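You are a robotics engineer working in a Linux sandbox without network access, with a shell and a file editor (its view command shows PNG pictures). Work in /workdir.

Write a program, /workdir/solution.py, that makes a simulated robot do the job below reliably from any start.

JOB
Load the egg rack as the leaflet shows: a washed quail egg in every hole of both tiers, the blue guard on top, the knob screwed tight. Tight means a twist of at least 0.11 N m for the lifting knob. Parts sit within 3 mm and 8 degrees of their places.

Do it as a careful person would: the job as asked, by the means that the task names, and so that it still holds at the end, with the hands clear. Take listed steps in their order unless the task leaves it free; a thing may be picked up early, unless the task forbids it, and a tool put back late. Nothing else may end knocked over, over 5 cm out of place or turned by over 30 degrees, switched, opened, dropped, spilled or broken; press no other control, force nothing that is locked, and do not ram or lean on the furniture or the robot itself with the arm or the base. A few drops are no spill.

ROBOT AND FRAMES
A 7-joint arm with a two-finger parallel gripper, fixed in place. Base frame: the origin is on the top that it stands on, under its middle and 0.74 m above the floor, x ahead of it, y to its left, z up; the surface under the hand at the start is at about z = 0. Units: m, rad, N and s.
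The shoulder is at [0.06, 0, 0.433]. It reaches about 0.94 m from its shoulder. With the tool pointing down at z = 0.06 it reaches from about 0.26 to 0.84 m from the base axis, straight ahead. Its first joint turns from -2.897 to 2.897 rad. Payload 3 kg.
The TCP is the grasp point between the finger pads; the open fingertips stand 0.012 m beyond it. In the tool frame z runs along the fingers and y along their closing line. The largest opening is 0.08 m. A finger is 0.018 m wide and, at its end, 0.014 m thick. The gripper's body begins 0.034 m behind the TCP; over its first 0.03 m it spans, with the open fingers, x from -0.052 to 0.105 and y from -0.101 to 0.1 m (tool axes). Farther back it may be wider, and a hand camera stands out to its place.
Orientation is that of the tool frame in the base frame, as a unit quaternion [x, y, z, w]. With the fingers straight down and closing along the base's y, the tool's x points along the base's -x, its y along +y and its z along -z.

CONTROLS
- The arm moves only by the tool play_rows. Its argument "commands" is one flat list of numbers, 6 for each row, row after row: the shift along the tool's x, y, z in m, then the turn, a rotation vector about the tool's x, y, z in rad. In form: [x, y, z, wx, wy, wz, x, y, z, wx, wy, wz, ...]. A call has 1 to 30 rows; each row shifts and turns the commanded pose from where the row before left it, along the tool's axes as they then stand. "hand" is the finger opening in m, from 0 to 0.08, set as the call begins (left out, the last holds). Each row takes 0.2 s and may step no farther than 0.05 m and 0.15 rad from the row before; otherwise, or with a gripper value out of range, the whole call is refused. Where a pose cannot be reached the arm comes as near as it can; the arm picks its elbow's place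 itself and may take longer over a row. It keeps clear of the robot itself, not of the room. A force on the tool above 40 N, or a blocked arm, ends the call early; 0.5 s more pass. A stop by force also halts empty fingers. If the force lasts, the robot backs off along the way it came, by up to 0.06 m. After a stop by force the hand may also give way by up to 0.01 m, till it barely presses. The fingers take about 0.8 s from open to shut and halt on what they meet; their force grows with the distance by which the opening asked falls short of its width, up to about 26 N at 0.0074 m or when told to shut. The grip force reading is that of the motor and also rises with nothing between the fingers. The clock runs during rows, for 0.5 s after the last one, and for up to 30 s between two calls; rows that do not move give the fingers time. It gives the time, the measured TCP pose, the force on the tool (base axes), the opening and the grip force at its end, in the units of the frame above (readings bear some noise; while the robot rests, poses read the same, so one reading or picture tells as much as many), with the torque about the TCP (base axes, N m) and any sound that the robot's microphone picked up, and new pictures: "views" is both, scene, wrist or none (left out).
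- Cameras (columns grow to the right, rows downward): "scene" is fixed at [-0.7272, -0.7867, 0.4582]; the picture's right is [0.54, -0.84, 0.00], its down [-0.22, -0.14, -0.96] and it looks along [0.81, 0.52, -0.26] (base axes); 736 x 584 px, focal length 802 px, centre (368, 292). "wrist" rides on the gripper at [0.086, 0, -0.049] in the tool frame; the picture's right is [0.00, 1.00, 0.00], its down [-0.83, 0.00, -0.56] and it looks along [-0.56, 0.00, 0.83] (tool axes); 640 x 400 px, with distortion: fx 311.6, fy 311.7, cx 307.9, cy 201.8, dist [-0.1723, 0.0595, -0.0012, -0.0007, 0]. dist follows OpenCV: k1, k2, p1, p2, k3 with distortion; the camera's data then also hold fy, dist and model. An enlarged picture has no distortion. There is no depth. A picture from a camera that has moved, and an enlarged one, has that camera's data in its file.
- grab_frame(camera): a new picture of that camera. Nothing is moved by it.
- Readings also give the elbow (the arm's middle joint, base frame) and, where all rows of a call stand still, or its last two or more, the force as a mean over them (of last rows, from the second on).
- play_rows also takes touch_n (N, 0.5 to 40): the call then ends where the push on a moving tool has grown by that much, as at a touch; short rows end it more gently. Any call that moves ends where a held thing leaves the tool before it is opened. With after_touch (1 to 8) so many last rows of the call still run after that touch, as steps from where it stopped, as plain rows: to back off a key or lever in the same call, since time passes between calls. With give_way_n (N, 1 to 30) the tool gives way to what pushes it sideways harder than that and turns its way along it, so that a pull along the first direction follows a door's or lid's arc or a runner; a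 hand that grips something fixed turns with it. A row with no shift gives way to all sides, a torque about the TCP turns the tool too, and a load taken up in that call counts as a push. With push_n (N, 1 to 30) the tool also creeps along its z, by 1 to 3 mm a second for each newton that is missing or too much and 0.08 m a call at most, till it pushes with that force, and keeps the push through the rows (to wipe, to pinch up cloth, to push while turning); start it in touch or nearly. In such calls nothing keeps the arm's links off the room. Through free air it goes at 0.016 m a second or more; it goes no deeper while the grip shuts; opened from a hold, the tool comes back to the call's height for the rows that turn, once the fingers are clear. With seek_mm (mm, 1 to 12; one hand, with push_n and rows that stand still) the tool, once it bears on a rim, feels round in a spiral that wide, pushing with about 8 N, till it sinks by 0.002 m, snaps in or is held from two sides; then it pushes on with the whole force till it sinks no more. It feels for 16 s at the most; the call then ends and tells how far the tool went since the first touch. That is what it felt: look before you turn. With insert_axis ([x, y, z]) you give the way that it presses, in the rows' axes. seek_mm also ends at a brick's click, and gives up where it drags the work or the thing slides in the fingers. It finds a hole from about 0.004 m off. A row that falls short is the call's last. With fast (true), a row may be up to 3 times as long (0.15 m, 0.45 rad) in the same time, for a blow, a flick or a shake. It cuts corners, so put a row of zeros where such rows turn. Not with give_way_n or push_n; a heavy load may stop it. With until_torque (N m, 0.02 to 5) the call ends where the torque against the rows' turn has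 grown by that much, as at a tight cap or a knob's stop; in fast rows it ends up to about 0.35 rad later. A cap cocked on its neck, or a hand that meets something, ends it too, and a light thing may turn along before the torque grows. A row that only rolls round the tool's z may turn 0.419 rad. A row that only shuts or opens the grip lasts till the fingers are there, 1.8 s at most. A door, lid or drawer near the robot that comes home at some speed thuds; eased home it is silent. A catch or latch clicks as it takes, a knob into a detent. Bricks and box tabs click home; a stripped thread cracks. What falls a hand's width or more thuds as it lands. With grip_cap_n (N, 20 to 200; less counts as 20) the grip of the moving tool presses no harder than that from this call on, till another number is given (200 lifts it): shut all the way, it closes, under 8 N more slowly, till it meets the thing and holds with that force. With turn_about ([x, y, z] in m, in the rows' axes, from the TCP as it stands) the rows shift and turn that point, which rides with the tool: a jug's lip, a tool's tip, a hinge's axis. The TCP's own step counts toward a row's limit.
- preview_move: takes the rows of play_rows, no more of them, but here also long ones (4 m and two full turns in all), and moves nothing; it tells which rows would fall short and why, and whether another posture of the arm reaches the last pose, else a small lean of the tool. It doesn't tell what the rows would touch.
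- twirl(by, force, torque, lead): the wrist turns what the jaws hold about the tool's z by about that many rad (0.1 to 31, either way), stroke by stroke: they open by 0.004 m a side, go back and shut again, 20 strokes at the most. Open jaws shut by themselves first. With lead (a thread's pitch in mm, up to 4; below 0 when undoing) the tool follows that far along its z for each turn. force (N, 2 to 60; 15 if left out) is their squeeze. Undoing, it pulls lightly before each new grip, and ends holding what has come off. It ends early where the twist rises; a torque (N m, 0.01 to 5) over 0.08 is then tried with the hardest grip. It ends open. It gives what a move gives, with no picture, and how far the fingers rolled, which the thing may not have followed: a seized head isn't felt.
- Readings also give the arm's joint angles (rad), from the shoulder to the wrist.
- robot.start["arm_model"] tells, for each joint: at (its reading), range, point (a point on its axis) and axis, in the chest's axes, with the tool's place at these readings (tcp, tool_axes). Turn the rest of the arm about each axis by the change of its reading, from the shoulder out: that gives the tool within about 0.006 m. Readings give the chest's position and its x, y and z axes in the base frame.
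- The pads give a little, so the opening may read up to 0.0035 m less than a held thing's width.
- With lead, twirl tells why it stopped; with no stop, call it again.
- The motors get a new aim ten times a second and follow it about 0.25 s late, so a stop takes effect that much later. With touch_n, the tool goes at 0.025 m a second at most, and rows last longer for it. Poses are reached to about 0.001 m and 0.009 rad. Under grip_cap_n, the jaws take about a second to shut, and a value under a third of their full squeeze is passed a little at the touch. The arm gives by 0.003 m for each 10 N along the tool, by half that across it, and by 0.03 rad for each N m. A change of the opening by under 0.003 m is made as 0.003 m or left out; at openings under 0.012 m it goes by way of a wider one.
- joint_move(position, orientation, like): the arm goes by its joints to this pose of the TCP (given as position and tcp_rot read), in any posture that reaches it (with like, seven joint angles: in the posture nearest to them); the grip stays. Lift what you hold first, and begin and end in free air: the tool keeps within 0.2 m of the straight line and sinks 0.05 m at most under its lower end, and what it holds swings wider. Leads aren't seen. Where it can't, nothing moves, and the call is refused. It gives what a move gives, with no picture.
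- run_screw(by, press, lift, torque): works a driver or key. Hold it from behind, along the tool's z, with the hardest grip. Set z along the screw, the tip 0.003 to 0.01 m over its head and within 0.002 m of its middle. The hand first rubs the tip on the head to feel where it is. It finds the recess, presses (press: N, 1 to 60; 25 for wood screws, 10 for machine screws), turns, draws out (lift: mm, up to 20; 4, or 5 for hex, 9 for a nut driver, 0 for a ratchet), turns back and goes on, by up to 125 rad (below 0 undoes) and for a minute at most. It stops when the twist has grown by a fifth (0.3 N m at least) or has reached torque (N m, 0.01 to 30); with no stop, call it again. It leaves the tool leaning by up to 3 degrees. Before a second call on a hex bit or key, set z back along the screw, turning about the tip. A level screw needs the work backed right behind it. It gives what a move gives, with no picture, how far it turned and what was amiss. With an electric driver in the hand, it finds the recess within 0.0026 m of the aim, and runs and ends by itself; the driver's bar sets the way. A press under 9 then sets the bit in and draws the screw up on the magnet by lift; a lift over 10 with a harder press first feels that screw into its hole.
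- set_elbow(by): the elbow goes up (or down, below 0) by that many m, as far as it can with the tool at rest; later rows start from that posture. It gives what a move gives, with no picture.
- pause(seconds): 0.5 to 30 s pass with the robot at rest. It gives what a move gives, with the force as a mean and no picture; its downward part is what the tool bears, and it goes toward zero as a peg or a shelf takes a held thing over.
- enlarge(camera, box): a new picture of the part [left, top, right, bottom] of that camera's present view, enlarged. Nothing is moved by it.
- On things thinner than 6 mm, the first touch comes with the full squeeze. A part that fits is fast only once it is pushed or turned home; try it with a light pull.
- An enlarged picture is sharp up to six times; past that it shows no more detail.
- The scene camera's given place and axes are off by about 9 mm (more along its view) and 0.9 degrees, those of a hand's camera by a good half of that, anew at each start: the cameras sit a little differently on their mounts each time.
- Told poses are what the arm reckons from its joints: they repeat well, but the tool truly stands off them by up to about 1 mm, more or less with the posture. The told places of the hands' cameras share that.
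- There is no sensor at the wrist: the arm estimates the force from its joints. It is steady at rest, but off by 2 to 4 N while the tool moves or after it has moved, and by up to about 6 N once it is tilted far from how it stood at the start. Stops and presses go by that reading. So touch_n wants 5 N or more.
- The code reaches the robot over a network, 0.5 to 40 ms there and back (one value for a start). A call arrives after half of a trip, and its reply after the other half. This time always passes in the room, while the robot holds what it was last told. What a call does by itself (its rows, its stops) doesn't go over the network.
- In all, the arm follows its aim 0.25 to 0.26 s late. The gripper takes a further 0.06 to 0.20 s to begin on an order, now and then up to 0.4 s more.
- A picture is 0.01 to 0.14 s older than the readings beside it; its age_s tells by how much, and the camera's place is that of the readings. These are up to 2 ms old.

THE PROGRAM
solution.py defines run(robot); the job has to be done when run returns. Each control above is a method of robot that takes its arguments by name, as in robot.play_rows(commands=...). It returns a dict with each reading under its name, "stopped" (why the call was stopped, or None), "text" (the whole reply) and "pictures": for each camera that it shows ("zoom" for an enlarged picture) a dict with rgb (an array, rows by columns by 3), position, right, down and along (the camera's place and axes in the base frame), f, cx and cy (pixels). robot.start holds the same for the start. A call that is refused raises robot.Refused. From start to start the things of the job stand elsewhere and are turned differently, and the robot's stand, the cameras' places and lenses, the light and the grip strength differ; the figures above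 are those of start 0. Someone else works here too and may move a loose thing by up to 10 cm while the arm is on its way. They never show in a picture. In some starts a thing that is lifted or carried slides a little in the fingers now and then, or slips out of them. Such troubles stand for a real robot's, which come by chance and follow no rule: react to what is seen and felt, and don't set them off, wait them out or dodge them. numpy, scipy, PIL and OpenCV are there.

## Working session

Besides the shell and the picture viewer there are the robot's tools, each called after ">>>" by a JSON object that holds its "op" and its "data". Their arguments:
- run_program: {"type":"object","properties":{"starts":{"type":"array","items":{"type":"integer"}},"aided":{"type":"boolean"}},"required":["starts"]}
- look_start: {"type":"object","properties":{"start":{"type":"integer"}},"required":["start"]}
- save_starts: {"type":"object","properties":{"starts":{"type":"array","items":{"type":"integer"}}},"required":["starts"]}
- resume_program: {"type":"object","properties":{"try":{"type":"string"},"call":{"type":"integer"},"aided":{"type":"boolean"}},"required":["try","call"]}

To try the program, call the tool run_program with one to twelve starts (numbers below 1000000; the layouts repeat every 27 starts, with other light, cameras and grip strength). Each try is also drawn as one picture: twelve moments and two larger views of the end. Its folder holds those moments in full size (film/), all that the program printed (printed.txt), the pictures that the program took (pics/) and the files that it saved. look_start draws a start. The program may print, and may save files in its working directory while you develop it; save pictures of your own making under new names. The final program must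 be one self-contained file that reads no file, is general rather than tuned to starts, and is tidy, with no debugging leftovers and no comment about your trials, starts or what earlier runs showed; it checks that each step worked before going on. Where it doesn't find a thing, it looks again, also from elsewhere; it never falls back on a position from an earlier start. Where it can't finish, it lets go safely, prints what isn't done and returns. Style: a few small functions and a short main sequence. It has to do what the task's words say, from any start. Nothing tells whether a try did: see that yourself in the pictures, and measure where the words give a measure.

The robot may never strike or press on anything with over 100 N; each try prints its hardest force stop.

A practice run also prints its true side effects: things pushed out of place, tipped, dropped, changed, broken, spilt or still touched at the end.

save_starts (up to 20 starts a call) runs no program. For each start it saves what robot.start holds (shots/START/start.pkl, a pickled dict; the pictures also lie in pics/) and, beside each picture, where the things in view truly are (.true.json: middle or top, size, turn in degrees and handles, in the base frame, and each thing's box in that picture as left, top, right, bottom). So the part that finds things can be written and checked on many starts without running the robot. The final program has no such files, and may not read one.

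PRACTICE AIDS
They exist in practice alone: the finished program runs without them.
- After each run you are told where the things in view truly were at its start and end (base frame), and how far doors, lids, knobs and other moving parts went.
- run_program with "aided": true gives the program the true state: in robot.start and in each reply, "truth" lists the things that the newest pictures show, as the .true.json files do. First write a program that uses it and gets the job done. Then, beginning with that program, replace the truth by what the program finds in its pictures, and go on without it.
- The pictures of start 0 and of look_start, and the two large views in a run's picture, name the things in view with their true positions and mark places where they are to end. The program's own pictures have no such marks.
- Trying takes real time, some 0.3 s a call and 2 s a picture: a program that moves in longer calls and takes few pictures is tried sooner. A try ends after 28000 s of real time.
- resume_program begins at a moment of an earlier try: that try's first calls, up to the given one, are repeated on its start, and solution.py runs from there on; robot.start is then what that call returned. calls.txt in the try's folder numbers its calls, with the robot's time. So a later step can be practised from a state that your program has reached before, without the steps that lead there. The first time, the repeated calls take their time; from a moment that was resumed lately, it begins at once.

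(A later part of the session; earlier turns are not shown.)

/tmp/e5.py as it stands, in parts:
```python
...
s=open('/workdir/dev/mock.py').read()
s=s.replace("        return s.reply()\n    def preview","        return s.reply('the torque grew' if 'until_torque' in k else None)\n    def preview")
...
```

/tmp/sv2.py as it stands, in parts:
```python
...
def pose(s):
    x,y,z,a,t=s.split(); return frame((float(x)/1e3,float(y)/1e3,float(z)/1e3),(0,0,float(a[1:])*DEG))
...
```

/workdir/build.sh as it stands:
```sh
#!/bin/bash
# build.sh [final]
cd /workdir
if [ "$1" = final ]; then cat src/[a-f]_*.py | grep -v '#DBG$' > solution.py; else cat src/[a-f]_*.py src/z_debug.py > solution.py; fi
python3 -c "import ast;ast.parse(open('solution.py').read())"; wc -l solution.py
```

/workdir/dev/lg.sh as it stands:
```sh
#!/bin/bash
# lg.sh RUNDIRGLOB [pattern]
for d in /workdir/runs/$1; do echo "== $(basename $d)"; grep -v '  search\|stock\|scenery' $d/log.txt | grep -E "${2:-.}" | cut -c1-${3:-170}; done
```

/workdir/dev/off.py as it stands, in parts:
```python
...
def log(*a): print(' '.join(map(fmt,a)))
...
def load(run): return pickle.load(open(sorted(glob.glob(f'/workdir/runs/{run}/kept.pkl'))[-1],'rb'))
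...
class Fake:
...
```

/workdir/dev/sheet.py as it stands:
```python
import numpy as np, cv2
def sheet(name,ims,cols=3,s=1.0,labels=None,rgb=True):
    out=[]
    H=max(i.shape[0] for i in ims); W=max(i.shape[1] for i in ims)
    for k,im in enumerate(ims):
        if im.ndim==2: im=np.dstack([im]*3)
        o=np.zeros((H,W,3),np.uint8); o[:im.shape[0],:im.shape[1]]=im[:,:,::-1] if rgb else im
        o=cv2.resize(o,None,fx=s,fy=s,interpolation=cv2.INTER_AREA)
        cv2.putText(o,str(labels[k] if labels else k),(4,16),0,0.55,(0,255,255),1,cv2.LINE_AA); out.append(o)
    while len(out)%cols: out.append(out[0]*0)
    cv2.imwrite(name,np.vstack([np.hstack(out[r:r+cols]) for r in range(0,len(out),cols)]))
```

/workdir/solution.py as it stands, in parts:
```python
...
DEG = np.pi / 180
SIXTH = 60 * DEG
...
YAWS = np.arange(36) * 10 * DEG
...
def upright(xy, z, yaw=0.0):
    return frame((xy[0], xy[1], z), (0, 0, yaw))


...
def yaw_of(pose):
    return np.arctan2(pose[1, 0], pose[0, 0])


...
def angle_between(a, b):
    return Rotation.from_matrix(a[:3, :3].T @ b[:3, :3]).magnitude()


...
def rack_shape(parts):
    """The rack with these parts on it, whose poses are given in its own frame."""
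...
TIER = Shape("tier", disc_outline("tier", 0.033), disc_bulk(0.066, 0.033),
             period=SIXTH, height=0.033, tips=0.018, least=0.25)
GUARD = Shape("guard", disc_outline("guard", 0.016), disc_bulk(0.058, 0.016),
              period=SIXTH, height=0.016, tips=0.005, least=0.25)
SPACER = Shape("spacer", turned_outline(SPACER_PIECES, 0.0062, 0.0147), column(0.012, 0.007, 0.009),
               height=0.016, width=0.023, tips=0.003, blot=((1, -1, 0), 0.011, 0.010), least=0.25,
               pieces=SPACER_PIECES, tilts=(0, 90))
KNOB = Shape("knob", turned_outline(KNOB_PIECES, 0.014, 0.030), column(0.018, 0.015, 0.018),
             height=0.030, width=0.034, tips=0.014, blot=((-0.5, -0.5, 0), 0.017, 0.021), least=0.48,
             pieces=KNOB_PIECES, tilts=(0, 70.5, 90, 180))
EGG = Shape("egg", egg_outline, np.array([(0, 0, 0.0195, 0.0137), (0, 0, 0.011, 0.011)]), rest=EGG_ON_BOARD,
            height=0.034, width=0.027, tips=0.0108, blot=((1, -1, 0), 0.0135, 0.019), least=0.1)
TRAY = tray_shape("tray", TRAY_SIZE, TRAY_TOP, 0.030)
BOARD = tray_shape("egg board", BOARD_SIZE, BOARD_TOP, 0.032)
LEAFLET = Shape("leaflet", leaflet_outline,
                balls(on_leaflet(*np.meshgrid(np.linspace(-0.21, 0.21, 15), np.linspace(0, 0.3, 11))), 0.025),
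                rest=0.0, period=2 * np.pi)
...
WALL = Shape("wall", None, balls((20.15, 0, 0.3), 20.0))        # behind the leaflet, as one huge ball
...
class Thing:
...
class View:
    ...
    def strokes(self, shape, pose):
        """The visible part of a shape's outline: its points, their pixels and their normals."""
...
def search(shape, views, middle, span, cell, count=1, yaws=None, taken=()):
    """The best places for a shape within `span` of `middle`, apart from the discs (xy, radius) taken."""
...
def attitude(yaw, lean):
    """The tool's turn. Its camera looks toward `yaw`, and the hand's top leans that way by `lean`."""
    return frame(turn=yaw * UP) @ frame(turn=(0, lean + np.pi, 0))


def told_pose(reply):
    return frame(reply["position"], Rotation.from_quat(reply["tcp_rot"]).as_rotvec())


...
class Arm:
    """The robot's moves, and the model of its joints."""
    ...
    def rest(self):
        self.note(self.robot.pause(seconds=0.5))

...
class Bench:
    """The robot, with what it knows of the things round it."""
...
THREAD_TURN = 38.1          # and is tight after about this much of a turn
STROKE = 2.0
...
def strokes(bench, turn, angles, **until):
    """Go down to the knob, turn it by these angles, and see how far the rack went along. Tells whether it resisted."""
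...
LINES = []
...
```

```bash
cd /workdir && dev/lg.sh '059*' 'calib rms|calib view 0.[0-7]|TROUBLE|TRUTH' 170
```

```text
== 059_start102
 56 calib rms 0.08 6 5 0.09 [2.50 7.08 -5.34] [0.30 -0.48 -0.04] [0.00 0.05 0.04 -0.01 -0.01 -0.18 0.01]
338 TROUBLE the rack is not where it was
493 TROUBLE the egg stood askew
570 TROUBLE the fingers missed the guard
641   TRUTH rack [0.327, 0.331] 162.0 knob 0.143 rel 17 eggs 2
738   TRUTH rack [0.327, 0.331] 162.0 knob 0.137 rel 8 eggs 3
748   TRUTH rack [0.327, 0.331] 163.0 knob 0.137 rel 8 eggs 3
== 059_start210
 56   calib view 0.33
 56 calib rms 0.09 5 5 0.26 [0.88 -3.40 12.11] [0.21 0.16 0.30] [-0.00 -0.01 -0.01 0.01 -0.00 -0.00 -0.01]
229 TROUBLE the egg stood askew
307 TROUBLE the egg stood askew
433 TROUBLE the egg stood askew
520 TROUBLE the egg stood askew
607 TROUBLE the egg stood askew
644 TROUBLE the egg stood askew
709 TROUBLE the egg stood askew
740 TROUBLE the egg stood askew
777 TROUBLE the egg stood askew
808 TROUBLE the egg stood askew
845 TROUBLE the egg stood askew
926   TRUTH rack [0.327, 0.331] 162.0 knob 0.143 rel 18 eggs 3
1023   TRUTH rack [0.327, 0.331] 162.0 knob 0.137 rel 15 eggs 4
1033   TRUTH rack [0.327, 0.331] 162.0 knob 0.137 rel 15 eggs 4
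== 059_start213
 56   calib view 0.42
 56 calib rms 0.06 5 5 0.09 [3.35 1.75 -9.88] [-0.20 -0.26 -0.26] [0.00 0.03 -0.01 0.00 0.03 -0.02 -0.00]
146 TROUBLE the egg stood askew
554 TROUBLE the fingers missed the guard
631   TRUTH rack [0.301, 0.218] 96.0 knob 0.143 rel 163 eggs 4
728   TRUTH rack [0.302, 0.219] 96.0 knob 0.137 rel 154 eggs 4
738   TRUTH rack [0.302, 0.218] 98.0 knob 0.137 rel 154 eggs 5
== 059_start222
 47 calib rms 0.09 6 5 0.12 [0.98 0.51 -3.54] [-0.47 -0.27 -0.41] [0.00 0.06 -0.00 -0.02 0.00 0.03 -0.00]
140 TROUBLE the egg stood askew
294 TROUBLE the egg stood askew
559 TROUBLE the egg stood askew
654   TRUTH rack [0.382, 0.089] 91.0 knob 0.143 rel 128 eggs 2
751   TRUTH rack [0.382, 0.089] 91.0 knob 0.137 rel 122 eggs 4
761   TRUTH rack [0.382, 0.089] 92.0 knob 0.137 rel 121 eggs 4
== 059_start224
 43 calib rms 0.18 6 5 0.19 [1.45 4.80 7.43] [0.30 -0.00 0.35] [0.00 0.08 -0.05 0.01 -0.15 0.13 0.01]
258 TROUBLE the egg stood askew
475 TROUBLE the egg stood askew
622   TRUTH rack [0.327, -0.157] 135.0 knob 0.143 rel 334 eggs 4
719   TRUTH rack [0.327, -0.157] 135.0 knob 0.137 rel 326 eggs 7
729   TRUTH rack [0.327, -0.157] 135.0 knob 0.137 rel 326 eggs 7
== 059_start225
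 48 calib rms 0.10 6 5 0.11 [-0.88 7.05 2.67] [-0.09 -0.14 0.16] [-0.00 -0.01 0.13 -0.16 -0.12 0.35 0.01]
367 TROUBLE the egg stood askew
587   TRUTH rack [0.375, -0.063] -135.0 knob 0.143 rel 183 eggs 2
684   TRUTH rack [0.376, -0.063] -136.0 knob 0.137 rel 183 eggs 3
694   TRUTH rack [0.376, -0.063] -135.0 knob 0.137 rel 183 eggs 3
== 059_start228
 46 calib rms 0.11 5 5 0.14 [1.74 -0.01 5.65] [0.33 0.24 0.04] [0.00 0.02 -0.17 0.11 -0.06 -0.26 0.00]
132 TROUBLE the egg stood askew
285 TROUBLE the egg stood askew
313 TROUBLE the egg stood askew
637   TRUTH rack [0.275, 0.33] -91.0 knob 0.143 rel 6 eggs 3
734   TRUTH rack [0.276, 0.33] -91.0 knob 0.137 rel 359 eggs 3
744   TRUTH rack [0.276, 0.33] -91.0 knob 0.137 rel 359 eggs 3
== 059_start63
 47 calib rms 0.08 6 5 0.13 [3.18 -2.59 1.17] [-0.00 0.03 -0.16] [-0.00 0.09 -0.05 0.05 -0.07 -0.08 -0.00]
129 TROUBLE the egg stood askew
162 TROUBLE the egg stood askew
291 TROUBLE the egg stood askew
319 TROUBLE the egg stood askew
372 TROUBLE the egg stood askew
658 TROUBLE the fingers missed the guard
744   TRUTH rack [0.375, -0.063] -135.0 knob 0.143 rel 96 eggs 3
841   TRUTH rack [0.375, -0.063] -136.0 knob 0.137 rel 96 eggs 4
851   TRUTH rack [0.375, -0.063] -133.0 knob 0.137 rel 96 eggs 3
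```

```bash
cd /workdir && grep -n -i -E "rack|tier" runs/059_start228/log.txt | grep -v -E "search|calib|stock|route" | cut -c1-150 | head -60
```

```text
67: 71 grasp tier 0.82 0.69 (252.2 -39.0 10.0 y35.2 t0.0) yaw 300.00 lean 45.00 [-0.31 0.45 0.01 2.58 0.11 0.89 0.02] offset 0
69: 75 sight tier (252.1 -38.6 10.0 y35.2 t0.0) match 0.91 moved 0.46 pic 17
74: 85 sight rack (275.7 329.8 0.0 y-29.6 t0.0) match 0.68 moved 0.57 pic 18
76: 88 held tier shift [0.14 0.15 -0.18] turn [-0.32 -0.05 -0.42] match 0.83 width 20.30 pic 19
78: 92   lowered tier [0.10 0.18 0.15] [1.80 2.80 -0.90]
79: 97 placed tier [-0.02 0.26 0.00] 0.83 pic 20
87:112 sight rack (275.6 330.1 0.0 y-29.7 t0.0) match 0.82 moved 0.36 pic 22
102:140 sight rack (275.6 330.4 0.0 y-28.2 t0.0) match 0.83 moved 0.30 pic 27
115:165 sight rack (276.2 330.4 0.0 y-28.0 t0.0) match 0.78 moved 0.55 pic 31
128:190 sight rack (275.6 330.4 0.0 y-27.8 t0.0) match 0.81 moved 0.62 pic 35
141:215 sight rack (275.9 330.3 0.0 y-28.1 t0.0) match 0.83 moved 0.34 pic 39
154:240 sight rack (275.9 330.7 0.0 y-27.1 t0.0) match 0.77 moved 0.37 pic 43
167:265 sight rack (275.8 330.5 0.0 y-27.9 t0.0) match 0.83 moved 0.18 pic 47
181:293 sight rack (276.2 330.3 0.0 y-27.6 t0.0) match 0.83 moved 0.39 pic 52
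195:321 sight rack (275.9 330.6 0.0 y-26.8 t0.0) match 0.82 moved 0.40 pic 57
222:378 sight rack (276.1 330.3 0.0 y-26.5 t0.0) match 0.76 moved 0.37 pic 67
228:388 grasp tier 0.49 0.31 (237.7 120.9 10.0 y35.4 t0.0) yaw 0.00 lean 45.00 [0.61 0.48 -0.00 2.51 -0.01 0.93 -0.00] offset 0
230:393 sight tier (237.9 120.9 10.0 y35.2 t0.0) match 0.89 moved 0.22 pic 70
235:402 sight rack (275.7 329.9 0.0 y-26.5 t0.0) match 0.77 moved 0.48 pic 71
237:405 held tier shift [-0.31 -0.23 -0.07] turn [-0.10 -0.00 -0.06] match 0.83 width 20.30 pic 72
239:408   lowered tier [0.28 0.30 0.24] [0.50 0.40 -1.50]
240:413 placed tier [0.12 0.35 0.00] 0.84 pic 73
248:428 sight rack (275.7 330.3 0.0 y-29.3 t0.0) match 0.78 moved 0.33 pic 75
261:453 sight rack (275.5 330.6 0.0 y-29.5 t0.0) match 0.81 moved 0.37 pic 79
274:478 sight rack (275.8 330.9 0.0 y-30.1 t0.0) match 0.83 moved 0.45 pic 83
287:503 sight rack (276.1 330.7 0.0 y-30.3 t0.0) match 0.81 moved 0.31 pic 87
300:528 sight rack (275.9 330.7 0.0 y-29.8 t0.0) match 0.77 moved 0.17 pic 91
313:553 sight rack (276.0 330.3 0.0 y-29.7 t0.0) match 0.73 moved 0.36 pic 95
338:596 sight rack (275.5 330.4 0.0 y-29.6 t0.0) match 0.66 moved 0.52 pic 105
352:620 sight rack (275.7 330.3 0.0 y-29.1 t0.0) match 0.82 moved 0.21 pic 109
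360:633 sight rack (276.0 329.9 0.0 y-29.3 t0.0) match 0.82 moved 0.53 pic 112
361:637   TRUTH rack [0.275, 0.33] -91.0 knob 0.143 rel 6 eggs 3
368:660 sight rack (276.1 330.2 0.0 y-29.3 t0.0) match 0.83 moved 0.29 pic 113
376:685 sight rack (275.9 330.0 0.0 y-29.4 t0.0) match 0.83 moved 0.28 pic 114
384:710 sight rack (276.0 330.0 0.0 y-29.3 t0.0) match 0.82 moved 0.11 pic 115
391:734   TRUTH rack [0.276, 0.33] -91.0 knob 0.137 rel 359 eggs 3
393:737 sight rack (276.0 330.1 0.0 y-29.6 t0.0) match 0.82 moved 0.17 pic 116
397:744   TRUTH rack [0.276, 0.33] -91.0 knob 0.137 rel 359 eggs 3
399:747 sight rack (275.9 330.0 0.0 y-29.4 t0.0) match 0.82 moved 0.10 pic 117
```

```bash
cd /workdir && for s in 102 213 63; do echo == $s; grep -B7 -A14 "missed the guard" runs/059_start$s/log.txt | grep -v -E "search|stock|route" | cut -c1-170; done; grep -c "missed the guard" runs/0[45]*/log.txt | grep -v ':0'
```

```text
== 102
560 placed egg [-0.70 0.14 0.00] 0.84 pic 102
560   speckles 0.92 (361.0 360.6 68.0 y-99.5 t2.5)
560 grasp guard 0.71 0.44 (390.4 129.2 10.0 y30.5 t0.0) yaw 0.00 lean 0.00 [0.37 0.36 0.00 2.79 0.00 -0.01 -0.16] offset 0
564 sight guard (390.7 128.3 10.0 y30.4 t0.0) match 0.92 moved 0.91 pic 103
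567   at grasp [0.14 -0.20 1.15] [-0.80 0.70 0.60]
568   gripped 0.00 [-0.80 0.80 0.50]
570 TROUBLE the fingers missed the guard
575 POSTURE [0.88 0.03 0.03 2.64 0.30 0.49 1.28] [0.62 0.04 0.29 2.64 0.27 0.49 1.31]
580 on post guard (326.5 331.3 104.2 y-6.8 t2.8) 0.24 off 0.69 pic 105,106
589 grasp guard 0.99 0.51 (328.1 140.7 10.0 y25.6 t0.0) yaw 60.00 lean 0.00 [0.48 0.33 -0.00 2.93 -0.00 -0.12 -1.01] offset 0
592 sight guard (328.4 140.4 10.0 y25.6 t0.0) match 0.92 moved 0.48 pic 110
595   at grasp [-0.93 0.11 -0.72] [-0.20 -0.40 1.30]
596   gripped 20.00 [0.70 0.30 0.20]
597 place 0.52 [0.89 0.21 0.00 2.63 0.02 0.30 1.22]
602 sight rack (326.5 332.0 0.0 y-20.6 t0.0) match 0.77 moved 0.07 pic 111
== 213
544 placed egg [0.21 -0.63 0.00] 0.82 pic 94
544   speckles 0.98 (339.6 245.6 68.0 y-50.0 t1.8)
544 grasp guard 1.14 0.87 (381.0 38.3 10.0 y33.4 t0.0) yaw 0.00 lean 0.00 [0.12 0.34 0.00 2.88 0.00 -0.08 -0.46] offset 0
548 sight guard (381.1 38.2 10.0 y33.4 t0.0) match 0.92 moved 0.17 pic 95
551   at grasp [-0.23 -0.50 0.29] [-1.80 1.20 0.90]
552   gripped 0.00 [-1.60 1.20 0.90]
554 TROUBLE the fingers missed the guard
564 on post guard (301.4 219.4 103.8 y-12.6 t3.4) 0.35 off 0.31 pic 97,98
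574 grasp guard 1.98 0.97 (296.9 -15.6 10.0 y32.6 t0.0) yaw 300.00 lean 0.00 [-0.96 0.40 0.48 2.85 -1.92 0.19 1.89] offset 0
578 sight guard (297.1 -15.2 10.0 y32.4 t0.0) match 0.92 moved 0.51 pic 102
581   at grasp [0.13 0.52 0.17] [-1.30 0.80 -0.80]
582   gripped 20.10 [0.20 1.10 -0.80]
583 place 0.98 [0.74 0.02 -0.00 2.94 -0.00 0.17 0.14]
589 sight rack (301.6 219.1 0.0 y-25.7 t0.0) match 0.74 moved 0.08 pic 103
591   fits 0.87 0.87
== 63
648   speckles 0.98 (419.8 -75.8 68.0 y71.0 t0.7)
648 grasp guard 1.15 0.91 (302.9 -248.4 10.0 y42.0 t0.0) yaw 300.00 lean 0.00 [-0.80 0.36 -0.00 2.81 -0.00 -0.03 -0.48] offset 0
649 POSTURE [-0.80 -0.02 -0.00 2.89 -0.00 0.27 -0.48] [-0.51 -0.02 -0.29 2.88 0.00 0.27 -0.49]
652 sight guard (303.3 -248.2 10.0 y42.0 t0.0) match 0.92 moved 0.41 pic 116
655   at grasp [-0.09 0.27 -0.19] [-1.00 -0.90 -0.30]
656   gripped 0.00 [-0.80 -1.00 -0.30]
658 TROUBLE the fingers missed the guard
668 on post guard (376.8 -63.1 106.7 y32.0 t2.1) 0.28 off 1.29 pic 118,119
677 grasp guard 2.37 1.03 (232.9 -178.4 10.0 y41.5 t0.0) yaw 60.00 lean 0.00 [-0.72 0.40 0.15 2.68 2.37 -0.08 1.57] offset 0
679 POSTURE [-0.66 -0.02 0.47 2.55 1.35 0.36 0.61] [-0.28 -0.01 0.09 2.56 1.34 0.35 0.61]
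684 sight guard (232.4 -178.0 10.0 y41.5 t0.0) match 0.92 moved 0.63 pic 123
687   at grasp [-0.29 -0.19 0.14] [-1.10 0.00 -0.20]
688   gripped 19.70 [-1.20 0.00 -0.40]
689 place 1.16 [-0.20 0.02 0.00 2.96 0.00 0.17 -0.97]
692 REFUSED joint_move it found no way there; nothing moved
695 POSTURE [-0.59 -0.00 0.28 2.90 0.66 0.09 -0.43] [-0.87 0.00 0.56 2.89 0.69 0.09 -0.46]
runs/059_start102/log.txt:1
runs/059_start213/log.txt:1
runs/059_start63/log.txt:1
```

```bash
cd /workdir && grep -E "egg" runs/059_start210/log.txt | grep -v -E "search|stock|route|scenery" | cut -c1-135 | head -75
```

```text
107 grasp egg 1.22 1.13 (263.3 484.2 13.0 y0.0 t0.0) yaw 40.00 lean 20.00 [1.09 0.69 0.03 1.91 0.16 0.87 0.29] offset 0
112 sight egg (263.3 485.1 13.0 y0.0 t0.0) match 0.76 moved 0.92 pic 22
125 held egg shift [-0.14 0.03 -0.43] turn [0.00 0.00 -0.00] match 0.71 width 25.20 pic 24
128   lowered egg [0.39 -0.94 -0.21] [-1.20 -1.40 0.50]
133 placed egg [0.43 -0.58 0.00] 0.81 pic 25
133 grasp egg 1.04 0.96 (211.3 486.2 13.0 y0.0 t0.0) yaw 120.00 lean 10.00 [1.64 0.59 -0.30 2.20 0.10 0.51 -0.81] offset 0
138 sight egg (211.8 485.9 13.0 y0.0 t0.0) match 0.83 moved 0.64 pic 26
151 held egg shift [0.39 -0.23 -0.15] turn [-0.00 0.00 0.00] match 0.64 width 25.40 pic 28
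154   lowered egg [0.73 0.02 -0.30] [1.50 3.20 4.90]
159 placed egg [0.58 0.05 0.00] 0.82 pic 29
159 grasp egg 1.07 0.95 (211.3 536.2 13.0 y0.0 t0.0) yaw 40.00 lean 20.00 [1.00 0.77 0.24 1.80 0.00 0.89 0.50] offset 0
164 sight egg (212.6 537.7 13.0 y0.0 t0.0) match 0.76 moved 2.04 pic 30
176 held egg shift [-0.11 0.30 -0.78] turn [0.00 0.00 -0.00] match 0.64 width 25.20 pic 32
179   lowered egg [0.47 0.18 -0.86] [-1.10 0.10 0.50]
184 placed egg [0.45 -0.10 0.00] 0.81 pic 33
184 grasp egg 0.84 0.73 (265.3 538.2 13.0 y0.0 t0.0) yaw 140.00 lean 10.00 [1.31 0.66 -0.06 2.00 -0.24 0.56 -0.97] offset 0
189 sight egg (265.1 536.6 13.0 y0.0 t0.0) match 0.81 moved 1.63 pic 34
201 held egg shift [2.31 1.34 -2.32] turn [-0.00 0.00 -0.00] match 0.61 width 25.10 pic 36
204   lowered egg [0.22 0.66 0.16] [-0.50 1.40 2.10]
209 placed egg [0.44 -0.94 0.00] 0.77 pic 37
214 placed egg [0.70 -0.83 0.00] 0.77 pic 38
219 placed egg [1.79 -0.81 0.00] 0.79 pic 39
219 grasp egg 1.91 0.71 (368.9 318.1 19.3 y-107.1 t11.4) yaw 140.00 lean 10.00 [0.35 0.51 0.33 2.29 0.04 0.64 0.04] offset 0
224 sight egg (368.4 318.2 19.3 y-107.1 t11.4) match 0.83 moved 0.52 pic 40
229 TROUBLE the egg stood askew
239 held egg shift [0.09 0.02 0.56] turn [-0.00 0.00 -0.00] match 0.70 width 25.10 pic 43
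242   lowered egg [-0.08 0.42 -0.26] [-0.60 1.20 1.00]
247 placed egg [-0.02 0.62 0.00] 0.83 pic 44
247 grasp egg 0.92 0.79 (265.3 590.2 13.0 y0.0 t0.0) yaw 40.00 lean 10.00 [1.19 0.81 0.02 1.69 0.10 0.80 0.44] offset 0
252 sight egg (265.8 589.0 13.0 y0.0 t0.0) match 0.77 moved 1.27 pic 45
264 held egg shift [1.15 2.00 -2.45] turn [0.00 0.00 -0.00] match 0.70 width 25.30 pic 47
267   lowered egg [-0.51 0.58 -1.07] [0.90 1.20 0.40]
272 placed egg [-1.04 -0.86 0.00] 0.78 pic 48
272 grasp egg 1.41 1.36 (213.3 590.2 13.0 y0.0 t0.0) yaw 80.00 lean 10.00 [1.32 0.79 -0.00 1.73 -0.02 0.80 -0.06] offset 0
277 sight egg (214.4 589.1 13.0 y0.0 t0.0) match 0.82 moved 1.58 pic 49
289 held egg shift [0.71 1.96 -2.33] turn [0.00 0.00 0.00] match 0.68 width 25.30 pic 51
292   lowered egg [0.36 0.29 -0.34] [0.20 1.60 3.90]
297 placed egg [0.13 -0.15 0.00] 0.75 pic 52
297 grasp egg 2.62 1.36 (359.7 361.7 19.1 y-8.0 t5.0) yaw 120.00 lean 20.00 [1.05 0.56 -0.04 2.16 -0.44 0.76 -0.57] offset 0
302 sight egg (359.9 362.0 19.1 y-8.0 t5.0) match 0.82 moved 0.28 pic 53
307 TROUBLE the egg stood askew
317 held egg shift [-0.13 0.05 0.12] turn [0.00 -0.00 -0.00] match 0.68 width 25.30 pic 56
320   lowered egg [0.07 0.15 0.30] [-0.10 2.70 4.20]
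325 placed egg [-0.08 -0.50 0.00] 0.83 pic 57
329 placed egg [-0.21 -0.61 0.00] 0.85 pic 58
332 placed egg [-0.12 -0.30 0.00] 0.83 pic 59
335 placed egg [-0.05 -0.45 0.00] 0.85 pic 60
338 placed egg [-0.27 -0.06 0.00] 0.83 pic 61
341 placed egg [-0.20 -0.63 0.00] 0.83 pic 62
344 placed egg [-0.37 -0.78 0.00] 0.83 pic 63
398 grasp egg 1.29 1.23 (213.3 640.2 13.0 y0.0 t0.0) yaw 40.00 lean 0.00 [1.34 0.80 -0.00 1.74 -0.00 0.60 0.64] offset 0
403 sight egg (215.3 641.0 13.0 y0.0 t0.0) match 0.81 moved 2.20 pic 72
415 held egg shift [-3.10 -3.67 -3.79] turn [-0.00 -0.00 -0.00] match 0.62 width 25.30 pic 74
418   lowered egg [-0.37 0.02 -0.41] [-0.50 0.90 2.30]
423 placed egg [0.77 0.45 0.00] 0.72 pic 75
423 grasp egg 1.33 0.83 (293.1 302.0 68.0 y-163.0 t3.5) yaw 40.00 lean -10.00 [0.84 0.17 0.06 2.67 0.02 0.42 -3.25] offset 0
428 sight egg (292.9 301.6 68.0 y-163.0 t3.5) match 0.77 moved 0.48 pic 76
433 TROUBLE the egg stood askew
443 held egg shift [0.55 0.47 -3.72] turn [-0.00 0.00 0.00] match 0.70 width 25.00 pic 79
446   lowered egg [0.22 -0.09 0.41] [0.80 3.60 5.30]
451 placed egg [0.76 0.49 0.00] 0.69 pic 80
455 placed egg [1.22 0.94 0.00] 0.84 pic 81
458 placed egg [0.89 0.67 0.00] 0.79 pic 82
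461 placed egg [0.57 1.10 0.00] 0.82 pic 83
461 grasp egg 1.35 1.27 (267.3 640.2 13.0 y0.0 t0.0) yaw 180.00 lean 0.00 [1.26 0.84 -0.00 1.66 0.00 0.64 -1.88] offset 0
465 sight egg (267.5 640.6 13.0 y0.0 t0.0) match 0.76 moved 0.47 pic 84
477 held egg shift [0.43 -1.22 -1.73] turn [-0.00 -0.00 0.00] match 0.64 width 25.30 pic 86
480   lowered egg [0.16 0.25 -0.64] [0.90 1.70 2.20]
485 placed egg [-0.55 0.82 0.00] 0.72 pic 87
485 grasp egg 1.46 1.16 (317.3 536.2 13.0 y0.0 t0.0) yaw 0.00 lean 10.00 [1.03 0.71 0.05 1.91 0.21 0.62 0.89] offset 0
490 sight egg (316.9 535.7 13.0 y0.0 t0.0) match 0.78 moved 0.56 pic 88
502 held egg shift [-0.31 0.53 -0.43] turn [-0.00 -0.00 -0.00] match 0.59 width 25.10 pic 90
505   lowered egg [0.21 -0.22 -0.43] [-0.40 1.10 1.00]
510 placed egg [0.05 -0.43 0.00] 0.72 pic 91
510 grasp egg 2.18 1.21 (284.6 346.0 68.0 y120.5 t3.6) yaw 340.00 lean 20.00 [1.17 0.29 -0.06 2.46 -0.37 0.66 -0.32] offset 0
```

```bash
cd /workdir && cat > dev/creep.py <<'EOF'
import pickle,sys,glob,numpy as np
for f in sorted(sum((glob.glob(f'/workdir/runs/{p}/kept.pkl') for p in sys.argv[1:]),[])):
    K=pickle.load(open(f,'rb'))['kept']; print(f.split('/')[-2])
    rack=None; H={}; marks={}
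    for k in K:
        for t in k['truth'] or []:
            if t['name']=='egg rack foot': rack=t
        n=len(k['mounted']); marks.setdefault(n,k['call'])
    for k in K:
        for t in k['truth'] or []:
            if 'quail' in t['name'] and rack:
                d=np.subtract(t['centre'][:2],rack['centre'][:2])
                if abs(np.linalg.norm(d)-0.046)<0.004 and (abs(t['centre'][2]-0.0355)<0.002 or abs(t['centre'][2]-0.0845)<0.002):
                    key=(int(t['centre'][2]>0.06),int(round((np.degrees(np.arctan2(d[1],d[0]))-rack['yaw'])/60))%6)
                    h=H.setdefault(key,[])
                    if not h or h[-1][1]!=t['tilt']: h.append((k['call'],t['tilt']))
    print('   calls at mounted count',{n:marks.get(n) for n in (7,8,9,15,16,17)})
    for key in sorted(H):
        if H[key][-1][1]>=4: print('  ',key,' '.join('%d:%d'%x for x in H[key]))
EOF
python3 dev/creep.py '059*' '051*'; grep -A40 "TRUTH.*0.143" runs/059_start224/log.txt | cut -c1-150 | head -50
```

```text
051_start108
   calls at mounted count {7: 264, 8: 320, 9: 346, 15: 532, 16: 575, 17: 683}
   (1, 2) 532:3 790:4
051_start109
   calls at mounted count {7: 367, 8: 425, 9: 451, 15: 603, 16: 646, 17: 670}
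   (0, 3) 342:1 526:2 700:3 750:4
   (0, 5) 170:4 198:1 342:2 700:3 725:4 777:5
   (1, 4) 526:2 700:3 725:4 777:5
051_start110
   calls at mounted count {7: 270, 8: 325, 9: 350, 15: 499, 16: 542, 17: 566}
   (1, 3) 499:1 596:2 646:3 673:4
051_start112
   calls at mounted count {7: 295, 8: 350, 9: 375, 15: 556, 16: 599, 17: 627}
   (0, 4) 220:3 657:4 734:5
051_start113
   calls at mounted count {7: 300, 8: 388, 9: 412, 15: 685, 16: 767, 17: 791}
   (1, 5) 438:2 568:4 572:2 824:3 901:4
051_start114
   calls at mounted count {7: 275, 8: 330, 9: 356, 15: 510, 16: 553, 17: 578}
051_start115
   calls at mounted count {7: 248, 8: 303, 9: 328, 15: 507, 16: 549, 17: 573}
051_start117
   calls at mounted count {7: 255, 8: 310, 9: 335, 15: 489, 16: 560, 17: 590}
051_start118
   calls at mounted count {7: 355, 8: 412, 9: 438, 15: 590, 16: 632, 17: 656}
   (0, 0) 355:2 540:3 714:4
   (1, 0) 590:1 689:2 739:3 777:4
051_start119
   calls at mounted count {7: 289, 8: 332, 9: 356, 15: 536, 16: 578, 17: 602}
   (0, 1) 264:0 289:1 638:3 688:4
051_start120
   calls at mounted count {7: 314, 8: 399, 9: 424, 15: 604, 16: 647, 17: 700}
   (0, 4) 211:3 314:4
051_start121
   calls at mounted count {7: 273, 8: 328, 9: 441, 15: 675, 16: 718, 17: 740}
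059_start102
   calls at mounted count {7: 258, 8: 313, 9: 355, 15: 541, 16: 612, 17: 634}
059_start210
   calls at mounted count {7: 297, 8: 370, 9: 398, 15: 690, 16: 897, 17: 919}
   (0, 0) 184:2 949:3 999:4
   (0, 3) 209:12 247:4 310:3 588:4
059_start213
   calls at mounted count {7: 291, 8: 346, 9: 371, 15: 525, 16: 599, 17: 624}
   (1, 4) 475:3 704:4 741:5
059_start222
   calls at mounted count {7: 284, 8: 368, 9: 394, 15: 549, 16: 620, 17: 644}
   (1, 0) 524:2 677:3 702:4
   (1, 3) 449:1 562:2 702:3 754:4
059_start224
   calls at mounted count {7: 248, 8: 337, 9: 362, 15: 543, 16: 585, 17: 610}
   (0, 0) 121:2 261:3 645:4 670:5 722:7
   (0, 3) 248:4 276:3 337:4
   (1, 0) 389:2 722:4
   (1, 1) 415:0 518:1 645:2 670:3 722:4
   (1, 2) 465:5 493:3 645:4 670:5 722:6
059_start225
   calls at mounted count {7: 249, 8: 304, 9: 329, 15: 511, 16: 554, 17: 580}
059_start228
   calls at mounted count {7: 275, 8: 388, 9: 413, 15: 563, 16: 606, 17: 630}
059_start63
   calls at mounted count {7: 362, 8: 445, 9: 470, 15: 629, 16: 709, 17: 737}
   (0, 5) 119:3 152:6 181:1 375:2 767:3 792:4
   (1, 1) 579:3 859:4
622   TRUTH rack [0.327, -0.157] 135.0 knob 0.143 rel 334 eggs 4
624   stroke 1.90 [-1.40 2.50 9.60] [0.25 0.56 -1.12] [1.20 0.92 -1.28 2.82 1.62 0.86 1.58]
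628   stroke 3.81 [-2.60 2.10 7.20] [-0.05 0.56 -1.02] [1.20 0.92 -1.28 2.82 1.62 0.86 1.58]
632   stroke 5.71 [-3.40 4.30 6.60] [-0.15 0.56 -0.82] [1.20 0.91 -1.28 2.82 1.61 0.85 1.58]
636   stroke 7.62 [-2.30 3.40 12.10] [-0.04 0.56 -0.63] [1.20 0.90 -1.28 2.82 1.61 0.84 1.58]
640   stroke 9.52 [-2.20 3.20 7.20] [0.15 0.56 -0.73] [1.19 0.90 -1.28 2.82 1.61 0.84 1.58]
645   search rack 0.87 (325.8 -158.0 0.0 y12.6 t0.0)
645 sight rack (325.8 -157.9 0.0 y12.6 t0.0) match 0.82 moved 0.16 pic 109
645   followed 0.01 9.52
649   stroke 11.42 [-2.50 5.00 12.40] [-0.29 0.30 -0.73] [1.19 0.89 -1.27 2.82 1.59 0.83 1.59]
653   stroke 13.33 [0.20 4.70 9.50] [-0.19 0.30 -0.64] [1.19 0.88 -1.27 2.82 1.59 0.82 1.59]
657   stroke 15.24 [-5.10 3.70 10.90] [-0.69 0.30 -0.24] [1.18 0.87 -1.27 2.82 1.59 0.82 1.59]
661   stroke 17.14 [2.00 3.00 7.60] [0.31 0.40 -0.14] [1.18 0.86 -1.27 2.82 1.59 0.81 1.59]
665   stroke 19.05 [-1.60 3.70 10.00] [-0.39 0.50 0.36] [1.18 0.85 -1.27 2.82 1.58 0.80 1.59]
670   search rack 0.88 (325.8 -157.9 0.0 y12.6 t0.0)
670 sight rack (325.9 -157.9 0.0 y12.6 t0.0) match 0.83 moved 0.14 pic 110
670   followed -0.03 19.05
674   stroke 20.95 [-3.30 6.80 12.60] [-0.90 0.59 -0.45] [1.16 0.83 -1.26 2.82 1.56 0.78 1.58]
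678   stroke 22.84 [-7.40 7.60 10.60] [-1.10 0.49 -0.26] [1.16 0.82 -1.26 2.82 1.56 0.78 1.58]
682   stroke 24.74 [-6.30 7.90 13.40] [-1.00 0.69 0.04] [1.16 0.81 -1.26 2.82 1.56 0.76 1.58]
686   stroke 26.63 [-6.10 7.60 12.20] [-0.90 0.59 0.34] [1.16 0.80 -1.26 2.82 1.55 0.75 1.58]
690   stroke 28.53 [-5.50 5.70 12.00] [-0.70 0.49 0.43] [1.15 0.79 -1.26 2.82 1.55 0.74 1.59]
695   search rack 0.87 (325.9 -156.9 0.0 y12.6 t0.0)
695 sight rack (326.0 -157.7 0.0 y12.8 t0.0) match 0.84 moved 0.28 pic 111
695   followed -0.13 28.53
699   stroke 30.44 [-4.60 4.30 12.60] [-1.03 0.24 -0.58] [1.13 0.76 -1.25 2.82 1.55 0.70 1.59]
703   stroke 32.35 [-5.50 8.40 9.30] [-1.13 0.24 -0.99] [1.13 0.75 -1.24 2.82 1.55 0.70 1.59]
707   stroke 34.26 [-4.60 7.00 6.70] [-1.13 0.14 -0.49] [1.13 0.75 -1.25 2.82 1.54 0.70 1.59]
711   stroke 36.17 [-4.60 8.70 12.60] [-0.73 0.14 -0.09] [1.12 0.74 -1.24 2.82 1.53 0.69 1.59]
715   stroke 38.07 [-2.10 6.30 4.20] [-0.84 0.24 -1.00] [1.11 0.73 -1.24 2.82 1.53 0.68 1.58]
719   TRUTH rack [0.327, -0.157] 135.0 knob 0.137 rel 326 eggs 7
722   search rack 0.90 (326.0 -157.7 0.0 y12.8 t0.0)
722 sight rack (326.4 -157.8 0.0 y12.2 t0.0) match 0.85 moved 0.36 pic 112
722   followed 0.61 38.06
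726 NOTE play_rows ['stopped in row 3: the torque grew by the amount asked [326.80 -158.50 148.00]
726   stroke 38.07 [-0.90 1.40 1.30] [0.03 -0.82 -1.03] [1.07 0.65 -1.21 2.82 1.49 0.61 -0.29]
729   TRUTH rack [0.327, -0.157] 135.0 knob 0.137 rel 326 eggs 7
732   search rack 0.87 (326.4 -157.8 0.0 y12.2 t0.0)
732 sight rack (326.0 -157.7 0.0 y12.1 t0.0) match 0.84 moved 0.43 pic 113
732   followed 0.09 38.07
740 on post knob (327.1 -156.5 122.2 y12.1 t0.6) 0.72 off 1.69 pic 114,115
```

```bash
cd /workdir && cat dev/b_screw.sh; cat dev/mk_resume.py; cat dev/screw_tail.py; head -c 600 dev/resume_table.py; echo; sed -n '/^def screwing_way/,/^def let_go/p' src/f_job.py; grep -n -B12 "TRUTH.*0.143" runs/059_start224/log.txt | cut -c1-150; sed -n 606,626p runs/059_start224/calls.txt
```

```text
cd /workdir; ./build.sh; cat dev/resume_table.py dev/screw_tail.py >> solution.py
# mk_resume.py : appends a tail to solution.py that rebuilds the bench of the 026 runs at the moment the knob is lowered
exec(open('/workdir/dev/off.py').read())
import re
table=[]
for d in sorted(glob.glob('/workdir/runs/026_start*')):
    L=open(d+'/log.txt').read()
    if 'lowered knob' not in L: continue
    sc={m[1]:[float(x) for x in m.groups()[1:]] for m in re.finditer(r'scenery ([a-z ]+?) \((\S+) (\S+) (\S+) y(\S+)',L)}
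    k=[k for k in load(d.split('/')[-1])['kept'] if k['held'] and k['held'][0]=='knob'][-1]
    rack=[[float(x) for x in m.groups()] for m in re.finditer(r'sight rack \((\S+) (\S+) (\S+) y(\S+)',L)][-1]
    st=load(d.split('/')[-1])['start']
    table.append(dict(home=tool(st['position'],st['tcp_rot']).round(6).tolist(),sc=sc,rack=rack,mount=k['mount'].round(6).tolist(),mounted=[(n,p.round(5).tolist()) for n,p in k['mounted']]))
open('/workdir/dev/resume_table.py','w').write('\nTABLE = %r\n'%table)

def truth_line(bench):
    try:
        t = bench.robot.grab_frame(camera='scene')['truth'] + bench.robot.grab_frame(camera='wrist')['truth']
        y = {x['name']: x for x in t}
        a = y['egg rack foot']; b = y.get('lifting knob', dict(centre=[0, 0, 0], yaw=a['yaw']))
        return 'rack %s %s knob %s rel %.0f eggs %s' % (a['centre'][:2], a['yaw'], b['centre'][2], (b['yaw'] - a['yaw']) % 360, max(x['tilt'] for x in t if 'quail' in x['name']))
    except Exception as e: return 'no truth ' + repr(e)

real_stroke = stroke
def stroke(bench, start, angle, **k):
    if bench.turned == 0: log('  TRUTH', truth_line(bench))
    twist = real_stroke(bench, start, angle, **k)
    if bench.turned > 36.3: log('  TRUTH', truth_line(bench))
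    return twist

def real_run(robot):
    robot.start['pictures'] = robot.grab_frame(camera='wrist')['pictures']
    bench = Bench(robot)
    row = min(TABLE, key=lambda r: np.linalg.norm(np.array(r['rack'][:2]) / 1000 - bench.arm.pose[:2, 3]))
    P = lambda v: upright(np.array(v[:2]) / 1000, v[2] / 1000, v[3] * DEG)
    shapes = {s.name: s for s in (TIER, GUARD, SPACER, KNOB, EGG)}
    tray, board, leaflet = (Thing(s, P(row['sc'][s.name])) for s in (TRAY, BOARD, LEAFLET))
    bench.scenery = [tray, board, leaflet, Thing(WALL, upright(leaflet.pose[:2, 3], 0.0, yaw_of(board.pose)))]
    bench.mount, bench.arm.home_pose = np.array(row['mount']), np.array(row['home'])
    bench.mounted = [Thing(shapes[n], np.array(p)) for n, p in row['mounted']]
    bench.rack = Thing(rack_shape(bench.mounted), P(row['rack']))
    bench.wanted, bench.stocked = [KNOB], True
    slot = (KNOB_SEAT + THREAD_LENGTH) * UP
    place = frame(apply(bench.rack.pose, slot))
    bench.held = Thing(KNOB, inv(bench.arm.pose) @ place)
    let_go(bench, place)
    persist(bench, put_on, KNOB, slot, (0, 40))
    persist(bench, screw)
    print('turned', bench.turned, truth_line(bench))

TABLE = [{'home': [[-0.999998, 0.002, -2e-06, 0.1576], [0.002, 0.999996, -0.002, 0.4041], [-2e-06, -0.002, -0.999998, 0.3154], [0.0, 0.0, 0.0, 1.0]], 'sc': {'tray': [317.6, 58.9, 0.0, -1.5], 'egg board': [265.9, 548.2, 0.0, -0.4], 'leaflet': [518.7, 400.5, 0.0, -5.0]}, 'rack': [332.7, 315.3, 0.0, -19.3], 'mount': [[-0.002853, -0.828142, -0.560512, 0.086733], [0.999995, -0.001611, -0.002711, 0.005014], [0.001342, -0.560517, 0.828142, -0.044058], [0.0, 0.0, 0.0, 1.0]], 'mounted': [('tier', [[0.5, -0.86603, 0.0, 0.0], [0.86603, 0.5, 0.0, -0.0], [0.0, 0.0, 1.0, 0.024], [0.0, 0.0, 0.0, 1.0]]), ('e
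def screwing_way(rack, turn):
    """Down to the knob, and round with it."""
    start = shifted(attitude(turn, 0), apply(rack.pose, (KNOB_SEAT + 0.027) * UP))
    return [backed(start, 0.07)] + [start @ frame(turn=angle * UP) for angle in np.linspace(0, STROKE, 6)]


def stroke(bench, start, angle, **until):
    """Turn the knob, pressing on it so that its thread takes and the rack stays. Tells whether it resisted."""
    arm, pressed = bench.arm, backed(start, -0.003)
    end = pressed @ frame(THREAD_LENGTH * angle / THREAD_TURN * UP, angle * UP)
    arm.grip(0.0, grip_cap_n=20)
    if abs(arm.opening - KNOB.width) > 0.004:
        arm.grip(KNOB.opening)
        raise Lost("the fingers missed the knob")
    stopped = arm.move(pressed, end, aim=start, **until)
    bench.turned += wrapped(yaw_of(start) - yaw_of(arm.pose))
    log('  stroke', bench.turned, arm.force, (arm.pose - start)[:3, 3] * 1000, arm.joints) #DBG
    arm.grip(KNOB.opening)
    if stopped and "torque grew" in stopped:
        return True
    bench.check(stopped or arm.move(start, aim=end))
    return False


def strokes(bench, turn, angles, **until):
    """Go down to the knob, turn it by these angles, and see how far the rack went along. Tells whether it resisted."""
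    arm, yaw = bench.arm, yaw_of(bench.rack.pose)
    above, start, *_ = screwing_way(bench.rack, turn)
    try:
        bench.check(arm.move(above, hand=KNOB.opening) or arm.move(start, step=0.005, touch_n=10))
        resisted = any(stroke(bench, start, angle, **until) for angle in angles)
    finally:
        arm.move(above, step=0.01)
    bench.check_rack()
    bench.turned -= wrapped(yaw - yaw_of(bench.rack.pose), SIXTH)
    log('  followed', wrapped(yaw - yaw_of(bench.rack.pose), SIXTH) / DEG, bench.turned) #DBG
    return resisted


def screw(bench):
    """Turn the knob down its thread, till it is felt to be tight and seen to be down."""
    ways = [screwing_way(bench.rack, turn) for turn in YAWS]
    costs, postures = bench.planner(KNOB.opening).rate(ways, POSTURES + SWIVELLED)
    k = costs.argmin()
    log('screw', costs[k], postures[k], np.linalg.svd(joint_rates(*bench.arm.forward(postures[k][None])), compute_uv=False)[:, -1] * 100) #DBG
    if not np.isfinite(costs[k]):
        raise Trouble("there is no clear way to turn the knob")
    bench.travel(postures[k])
    bench.check_rack()
    for _ in range(8):
        left = THREAD_TURN - bench.turned
        if left > 0.2:
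            count = int(left / STROKE) + 1
            strokes(bench, YAWS[k], [left / count] * min(count, 5))
        elif strokes(bench, YAWS[k], [0.5], until_torque=KNOB_TWIST):
            pose = bench.seek_on_post(KNOB, KNOB_SEAT)
            if pose is None or pose[2, 3] > KNOB_SEAT + 0.002:
                raise Trouble("the knob is not seen to be down")
            return
    raise Trouble("the knob does not get tight")


def let_go(bench, place):
340-594 place 0.56 [-1.84 -0.65 1.66 2.88 1.31 0.67 1.92]
341-599   search rack 0.74 (325.6 -158.7 0.0 y12.6 t0.0)
342-599 sight rack (325.7 -158.1 0.0 y12.5 t0.0) match 0.86 moved 1.73 pic 105
343-601   fits 0.74 0.74
344-601 held knob shift [0.29 -0.05 0.27] turn [-0.00 0.34 -0.00] match 0.74 width 33.00 pic 106
345-604 NOTE play_rows ["stopped in row 4: touch [326.00 -158.40 160.00]
346-604   lowered knob [0.47 0.23 6.03] [0.50 1.60 -0.40]
347-605 NOTE play_rows ['the tool went since the first touch: [-0.0002, 0.0009, -0.0051]', 'stopped in row 5: it sank and bears again, or is held from
348-610 placed knob [0.04 0.68 0.00] 0.81 pic 107
349-610 screw 1.00 [1.43 1.03 -1.62 2.88 1.37 1.06 -0.19] [12.05]
350-618   search rack 0.87 (325.7 -158.1 0.0 y12.5 t0.0)
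351-618 sight rack (325.8 -158.0 0.0 y12.6 t0.0) match 0.81 moved 0.22 pic 108
352:622   TRUTH rack [0.327, -0.157] 135.0 knob 0.143 rel 334 eggs 4
606 707.9 s play_rows
607 709.2 s play_rows
608 709.9 s play_rows
609 710.9 s pause
610 710.9 s enlarge
611 713.3 s joint_move
612 715.2 s joint_move
613 717.1 s joint_move
614 719.0 s joint_move
615 721.5 s joint_move
616 724.3 s joint_move
617 725.3 s pause
618 725.3 s enlarge
619 726.2 s play_rows
620 729.7 s play_rows
621 729.7 s grab_frame
622 729.8 s grab_frame
623 731.4 s play_rows
624 735.3 s play_rows
625 737.0 s play_rows
626 740.7 s play_rows
```

```bash
cd /workdir && cat > dev/mk_resume2.py <<'EOF'
# writes dev/resume_table2.py: the bench of each run at the moment before the first stroke
exec(open('/workdir/dev/off.py').read())
import re
table=[]
for d in sorted(glob.glob('/workdir/runs/059_start*')):
    L=open(d+'/log.txt').read(); D=load(d.split('/')[-1])
    sc={m[1]:[float(x) for x in m.groups()[1:]] for m in re.finditer(r'scenery ([a-z ]+?) \((\S+) (\S+) (\S+) y(\S+)',L)}
    m=re.search(r'(\d+) sight rack \((\S+) (\S+) (\S+) y(\S+) .* pic (\d+)',L[L.index(' screw '):])
    k=D['kept'][int(m[6])]; st=D['start']; arm=Arm(Fake(st))
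    dq=np.array(re.search(r'calib rms.*\[([^\]]*)\]\n',L)[1].split(),float)*DEG
    print(d,'call',m[1])
    table.append(dict(home=told_pose(st).round(6).tolist(),at=arm.home.tolist(),pivots=arm.pivots.tolist(),axes=arm.axes.tolist(),dq=dq.tolist(),sc=sc,rack=[float(x) for x in m.groups()[1:5]],mount=k['mount'].round(6).tolist(),mounted=[(n,p.round(5).tolist()) for n,p in k['mounted']],joints=k['joints'].tolist()))
open('/workdir/dev/resume_table2.py','w').write('\nTABLE = %r\n'%table)
EOF
python3 dev/mk_resume2.py
cat > dev/screw_tail2.py <<'EOF'

def egg_tilts(bench):
    t = bench.robot.grab_frame(camera='scene')['truth'] + bench.robot.grab_frame(camera='wrist')['truth']
    c = bench.rack.pose[:2, 3]
    out = {}
    for x in t:
        if 'quail' in x['name']:
            d = np.subtract(x['centre'][:2], c)
            out[int(x['centre'][2] > 0.06), int(round((np.arctan2(d[1], d[0]) - yaw_of(bench.rack.pose)) / SIXTH)) % 6] = x['tilt']
    y = {x['name']: x for x in t}
    return ' '.join(''.join(str(min(9, out.get((l, k), -1))).replace('-1', '.') for k in range(6)) for l in (0, 1)) + ' knob %s rack %s %s' % (y.get('lifting knob', {}).get('centre'), y['egg rack foot']['centre'][:2], y['egg rack foot']['yaw'])

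def real_run(robot):
    robot.start['pictures'] = robot.grab_frame(camera='wrist')['pictures']
    row = min(TABLE, key=lambda r: np.linalg.norm(np.array(r['joints']) - robot.start['joint angles']))
    robot.start.setdefault('arm_model', dict(at=row['at'], range=[[-3, 3]] * 7, point=np.array(row['pivots']), axis=np.array(row['axes'])))
    bench = Bench(robot); arm = bench.arm
    arm.home, arm.home_pose, arm.pivots, arm.axes, arm.offsets = (np.array(row[k]) for k in ('at', 'home', 'pivots', 'axes', 'dq'))
    arm.rest()
    P = lambda v: upright(np.array(v[:2]) / 1000, v[2] / 1000, v[3] * DEG)
    shapes = {s.name: s for s in (TIER, GUARD, SPACER, KNOB, EGG)}
    tray, board, leaflet = (Thing(s, P(row['sc'][s.name])) for s in (TRAY, BOARD, LEAFLET))
    bench.scenery = [tray, board, leaflet, Thing(WALL, upright(leaflet.pose[:2, 3], 0.0, yaw_of(board.pose)))]
    bench.mount = np.array(row['mount'])
    bench.mounted = [Thing(shapes[n], np.array(p)) for n, p in row['mounted']]
    bench.rack = Thing(rack_shape(bench.mounted), P(row['rack']))
    bench.wanted, bench.stocked = [], True
    print('before', egg_tilts(bench))
    turn = min(YAWS, key=lambda t: angle_between(attitude(t, 0), arm.pose))
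    experiment(bench, turn)
    print('after ', egg_tilts(bench), 'turned', bench.turned)
    print('\n'.join(l[:100] for l in LINES if ' stroke ' in l)[:0])

def experiment(bench, turn):
    while THREAD_TURN - bench.turned > 0.2:
        left = THREAD_TURN - bench.turned
        count = int(left / STROKE) + 1
        strokes(bench, turn, [left / count] * min(count, 5))
EOF
cat > dev/b_screw2.sh <<'EOF'
cd /workdir; ./build.sh; cat dev/resume_table2.py dev/screw_tail2.py >> solution.py; printf '%s\n' "$1" >> solution.py; python3 -c "import ast;ast.parse(open('solution.py').read())"
EOF
chmod +x dev/b_screw2.sh; dev/b_screw2.sh ''
```

```text
/workdir/runs/059_start102 call 637
/workdir/runs/059_start210 call 922
/workdir/runs/059_start213 call 627
/workdir/runs/059_start222 call 650
/workdir/runs/059_start224 call 618
/workdir/runs/059_start225 call 583
/workdir/runs/059_start228 call 633
/workdir/runs/059_start63 call 740
1764 solution.py
```

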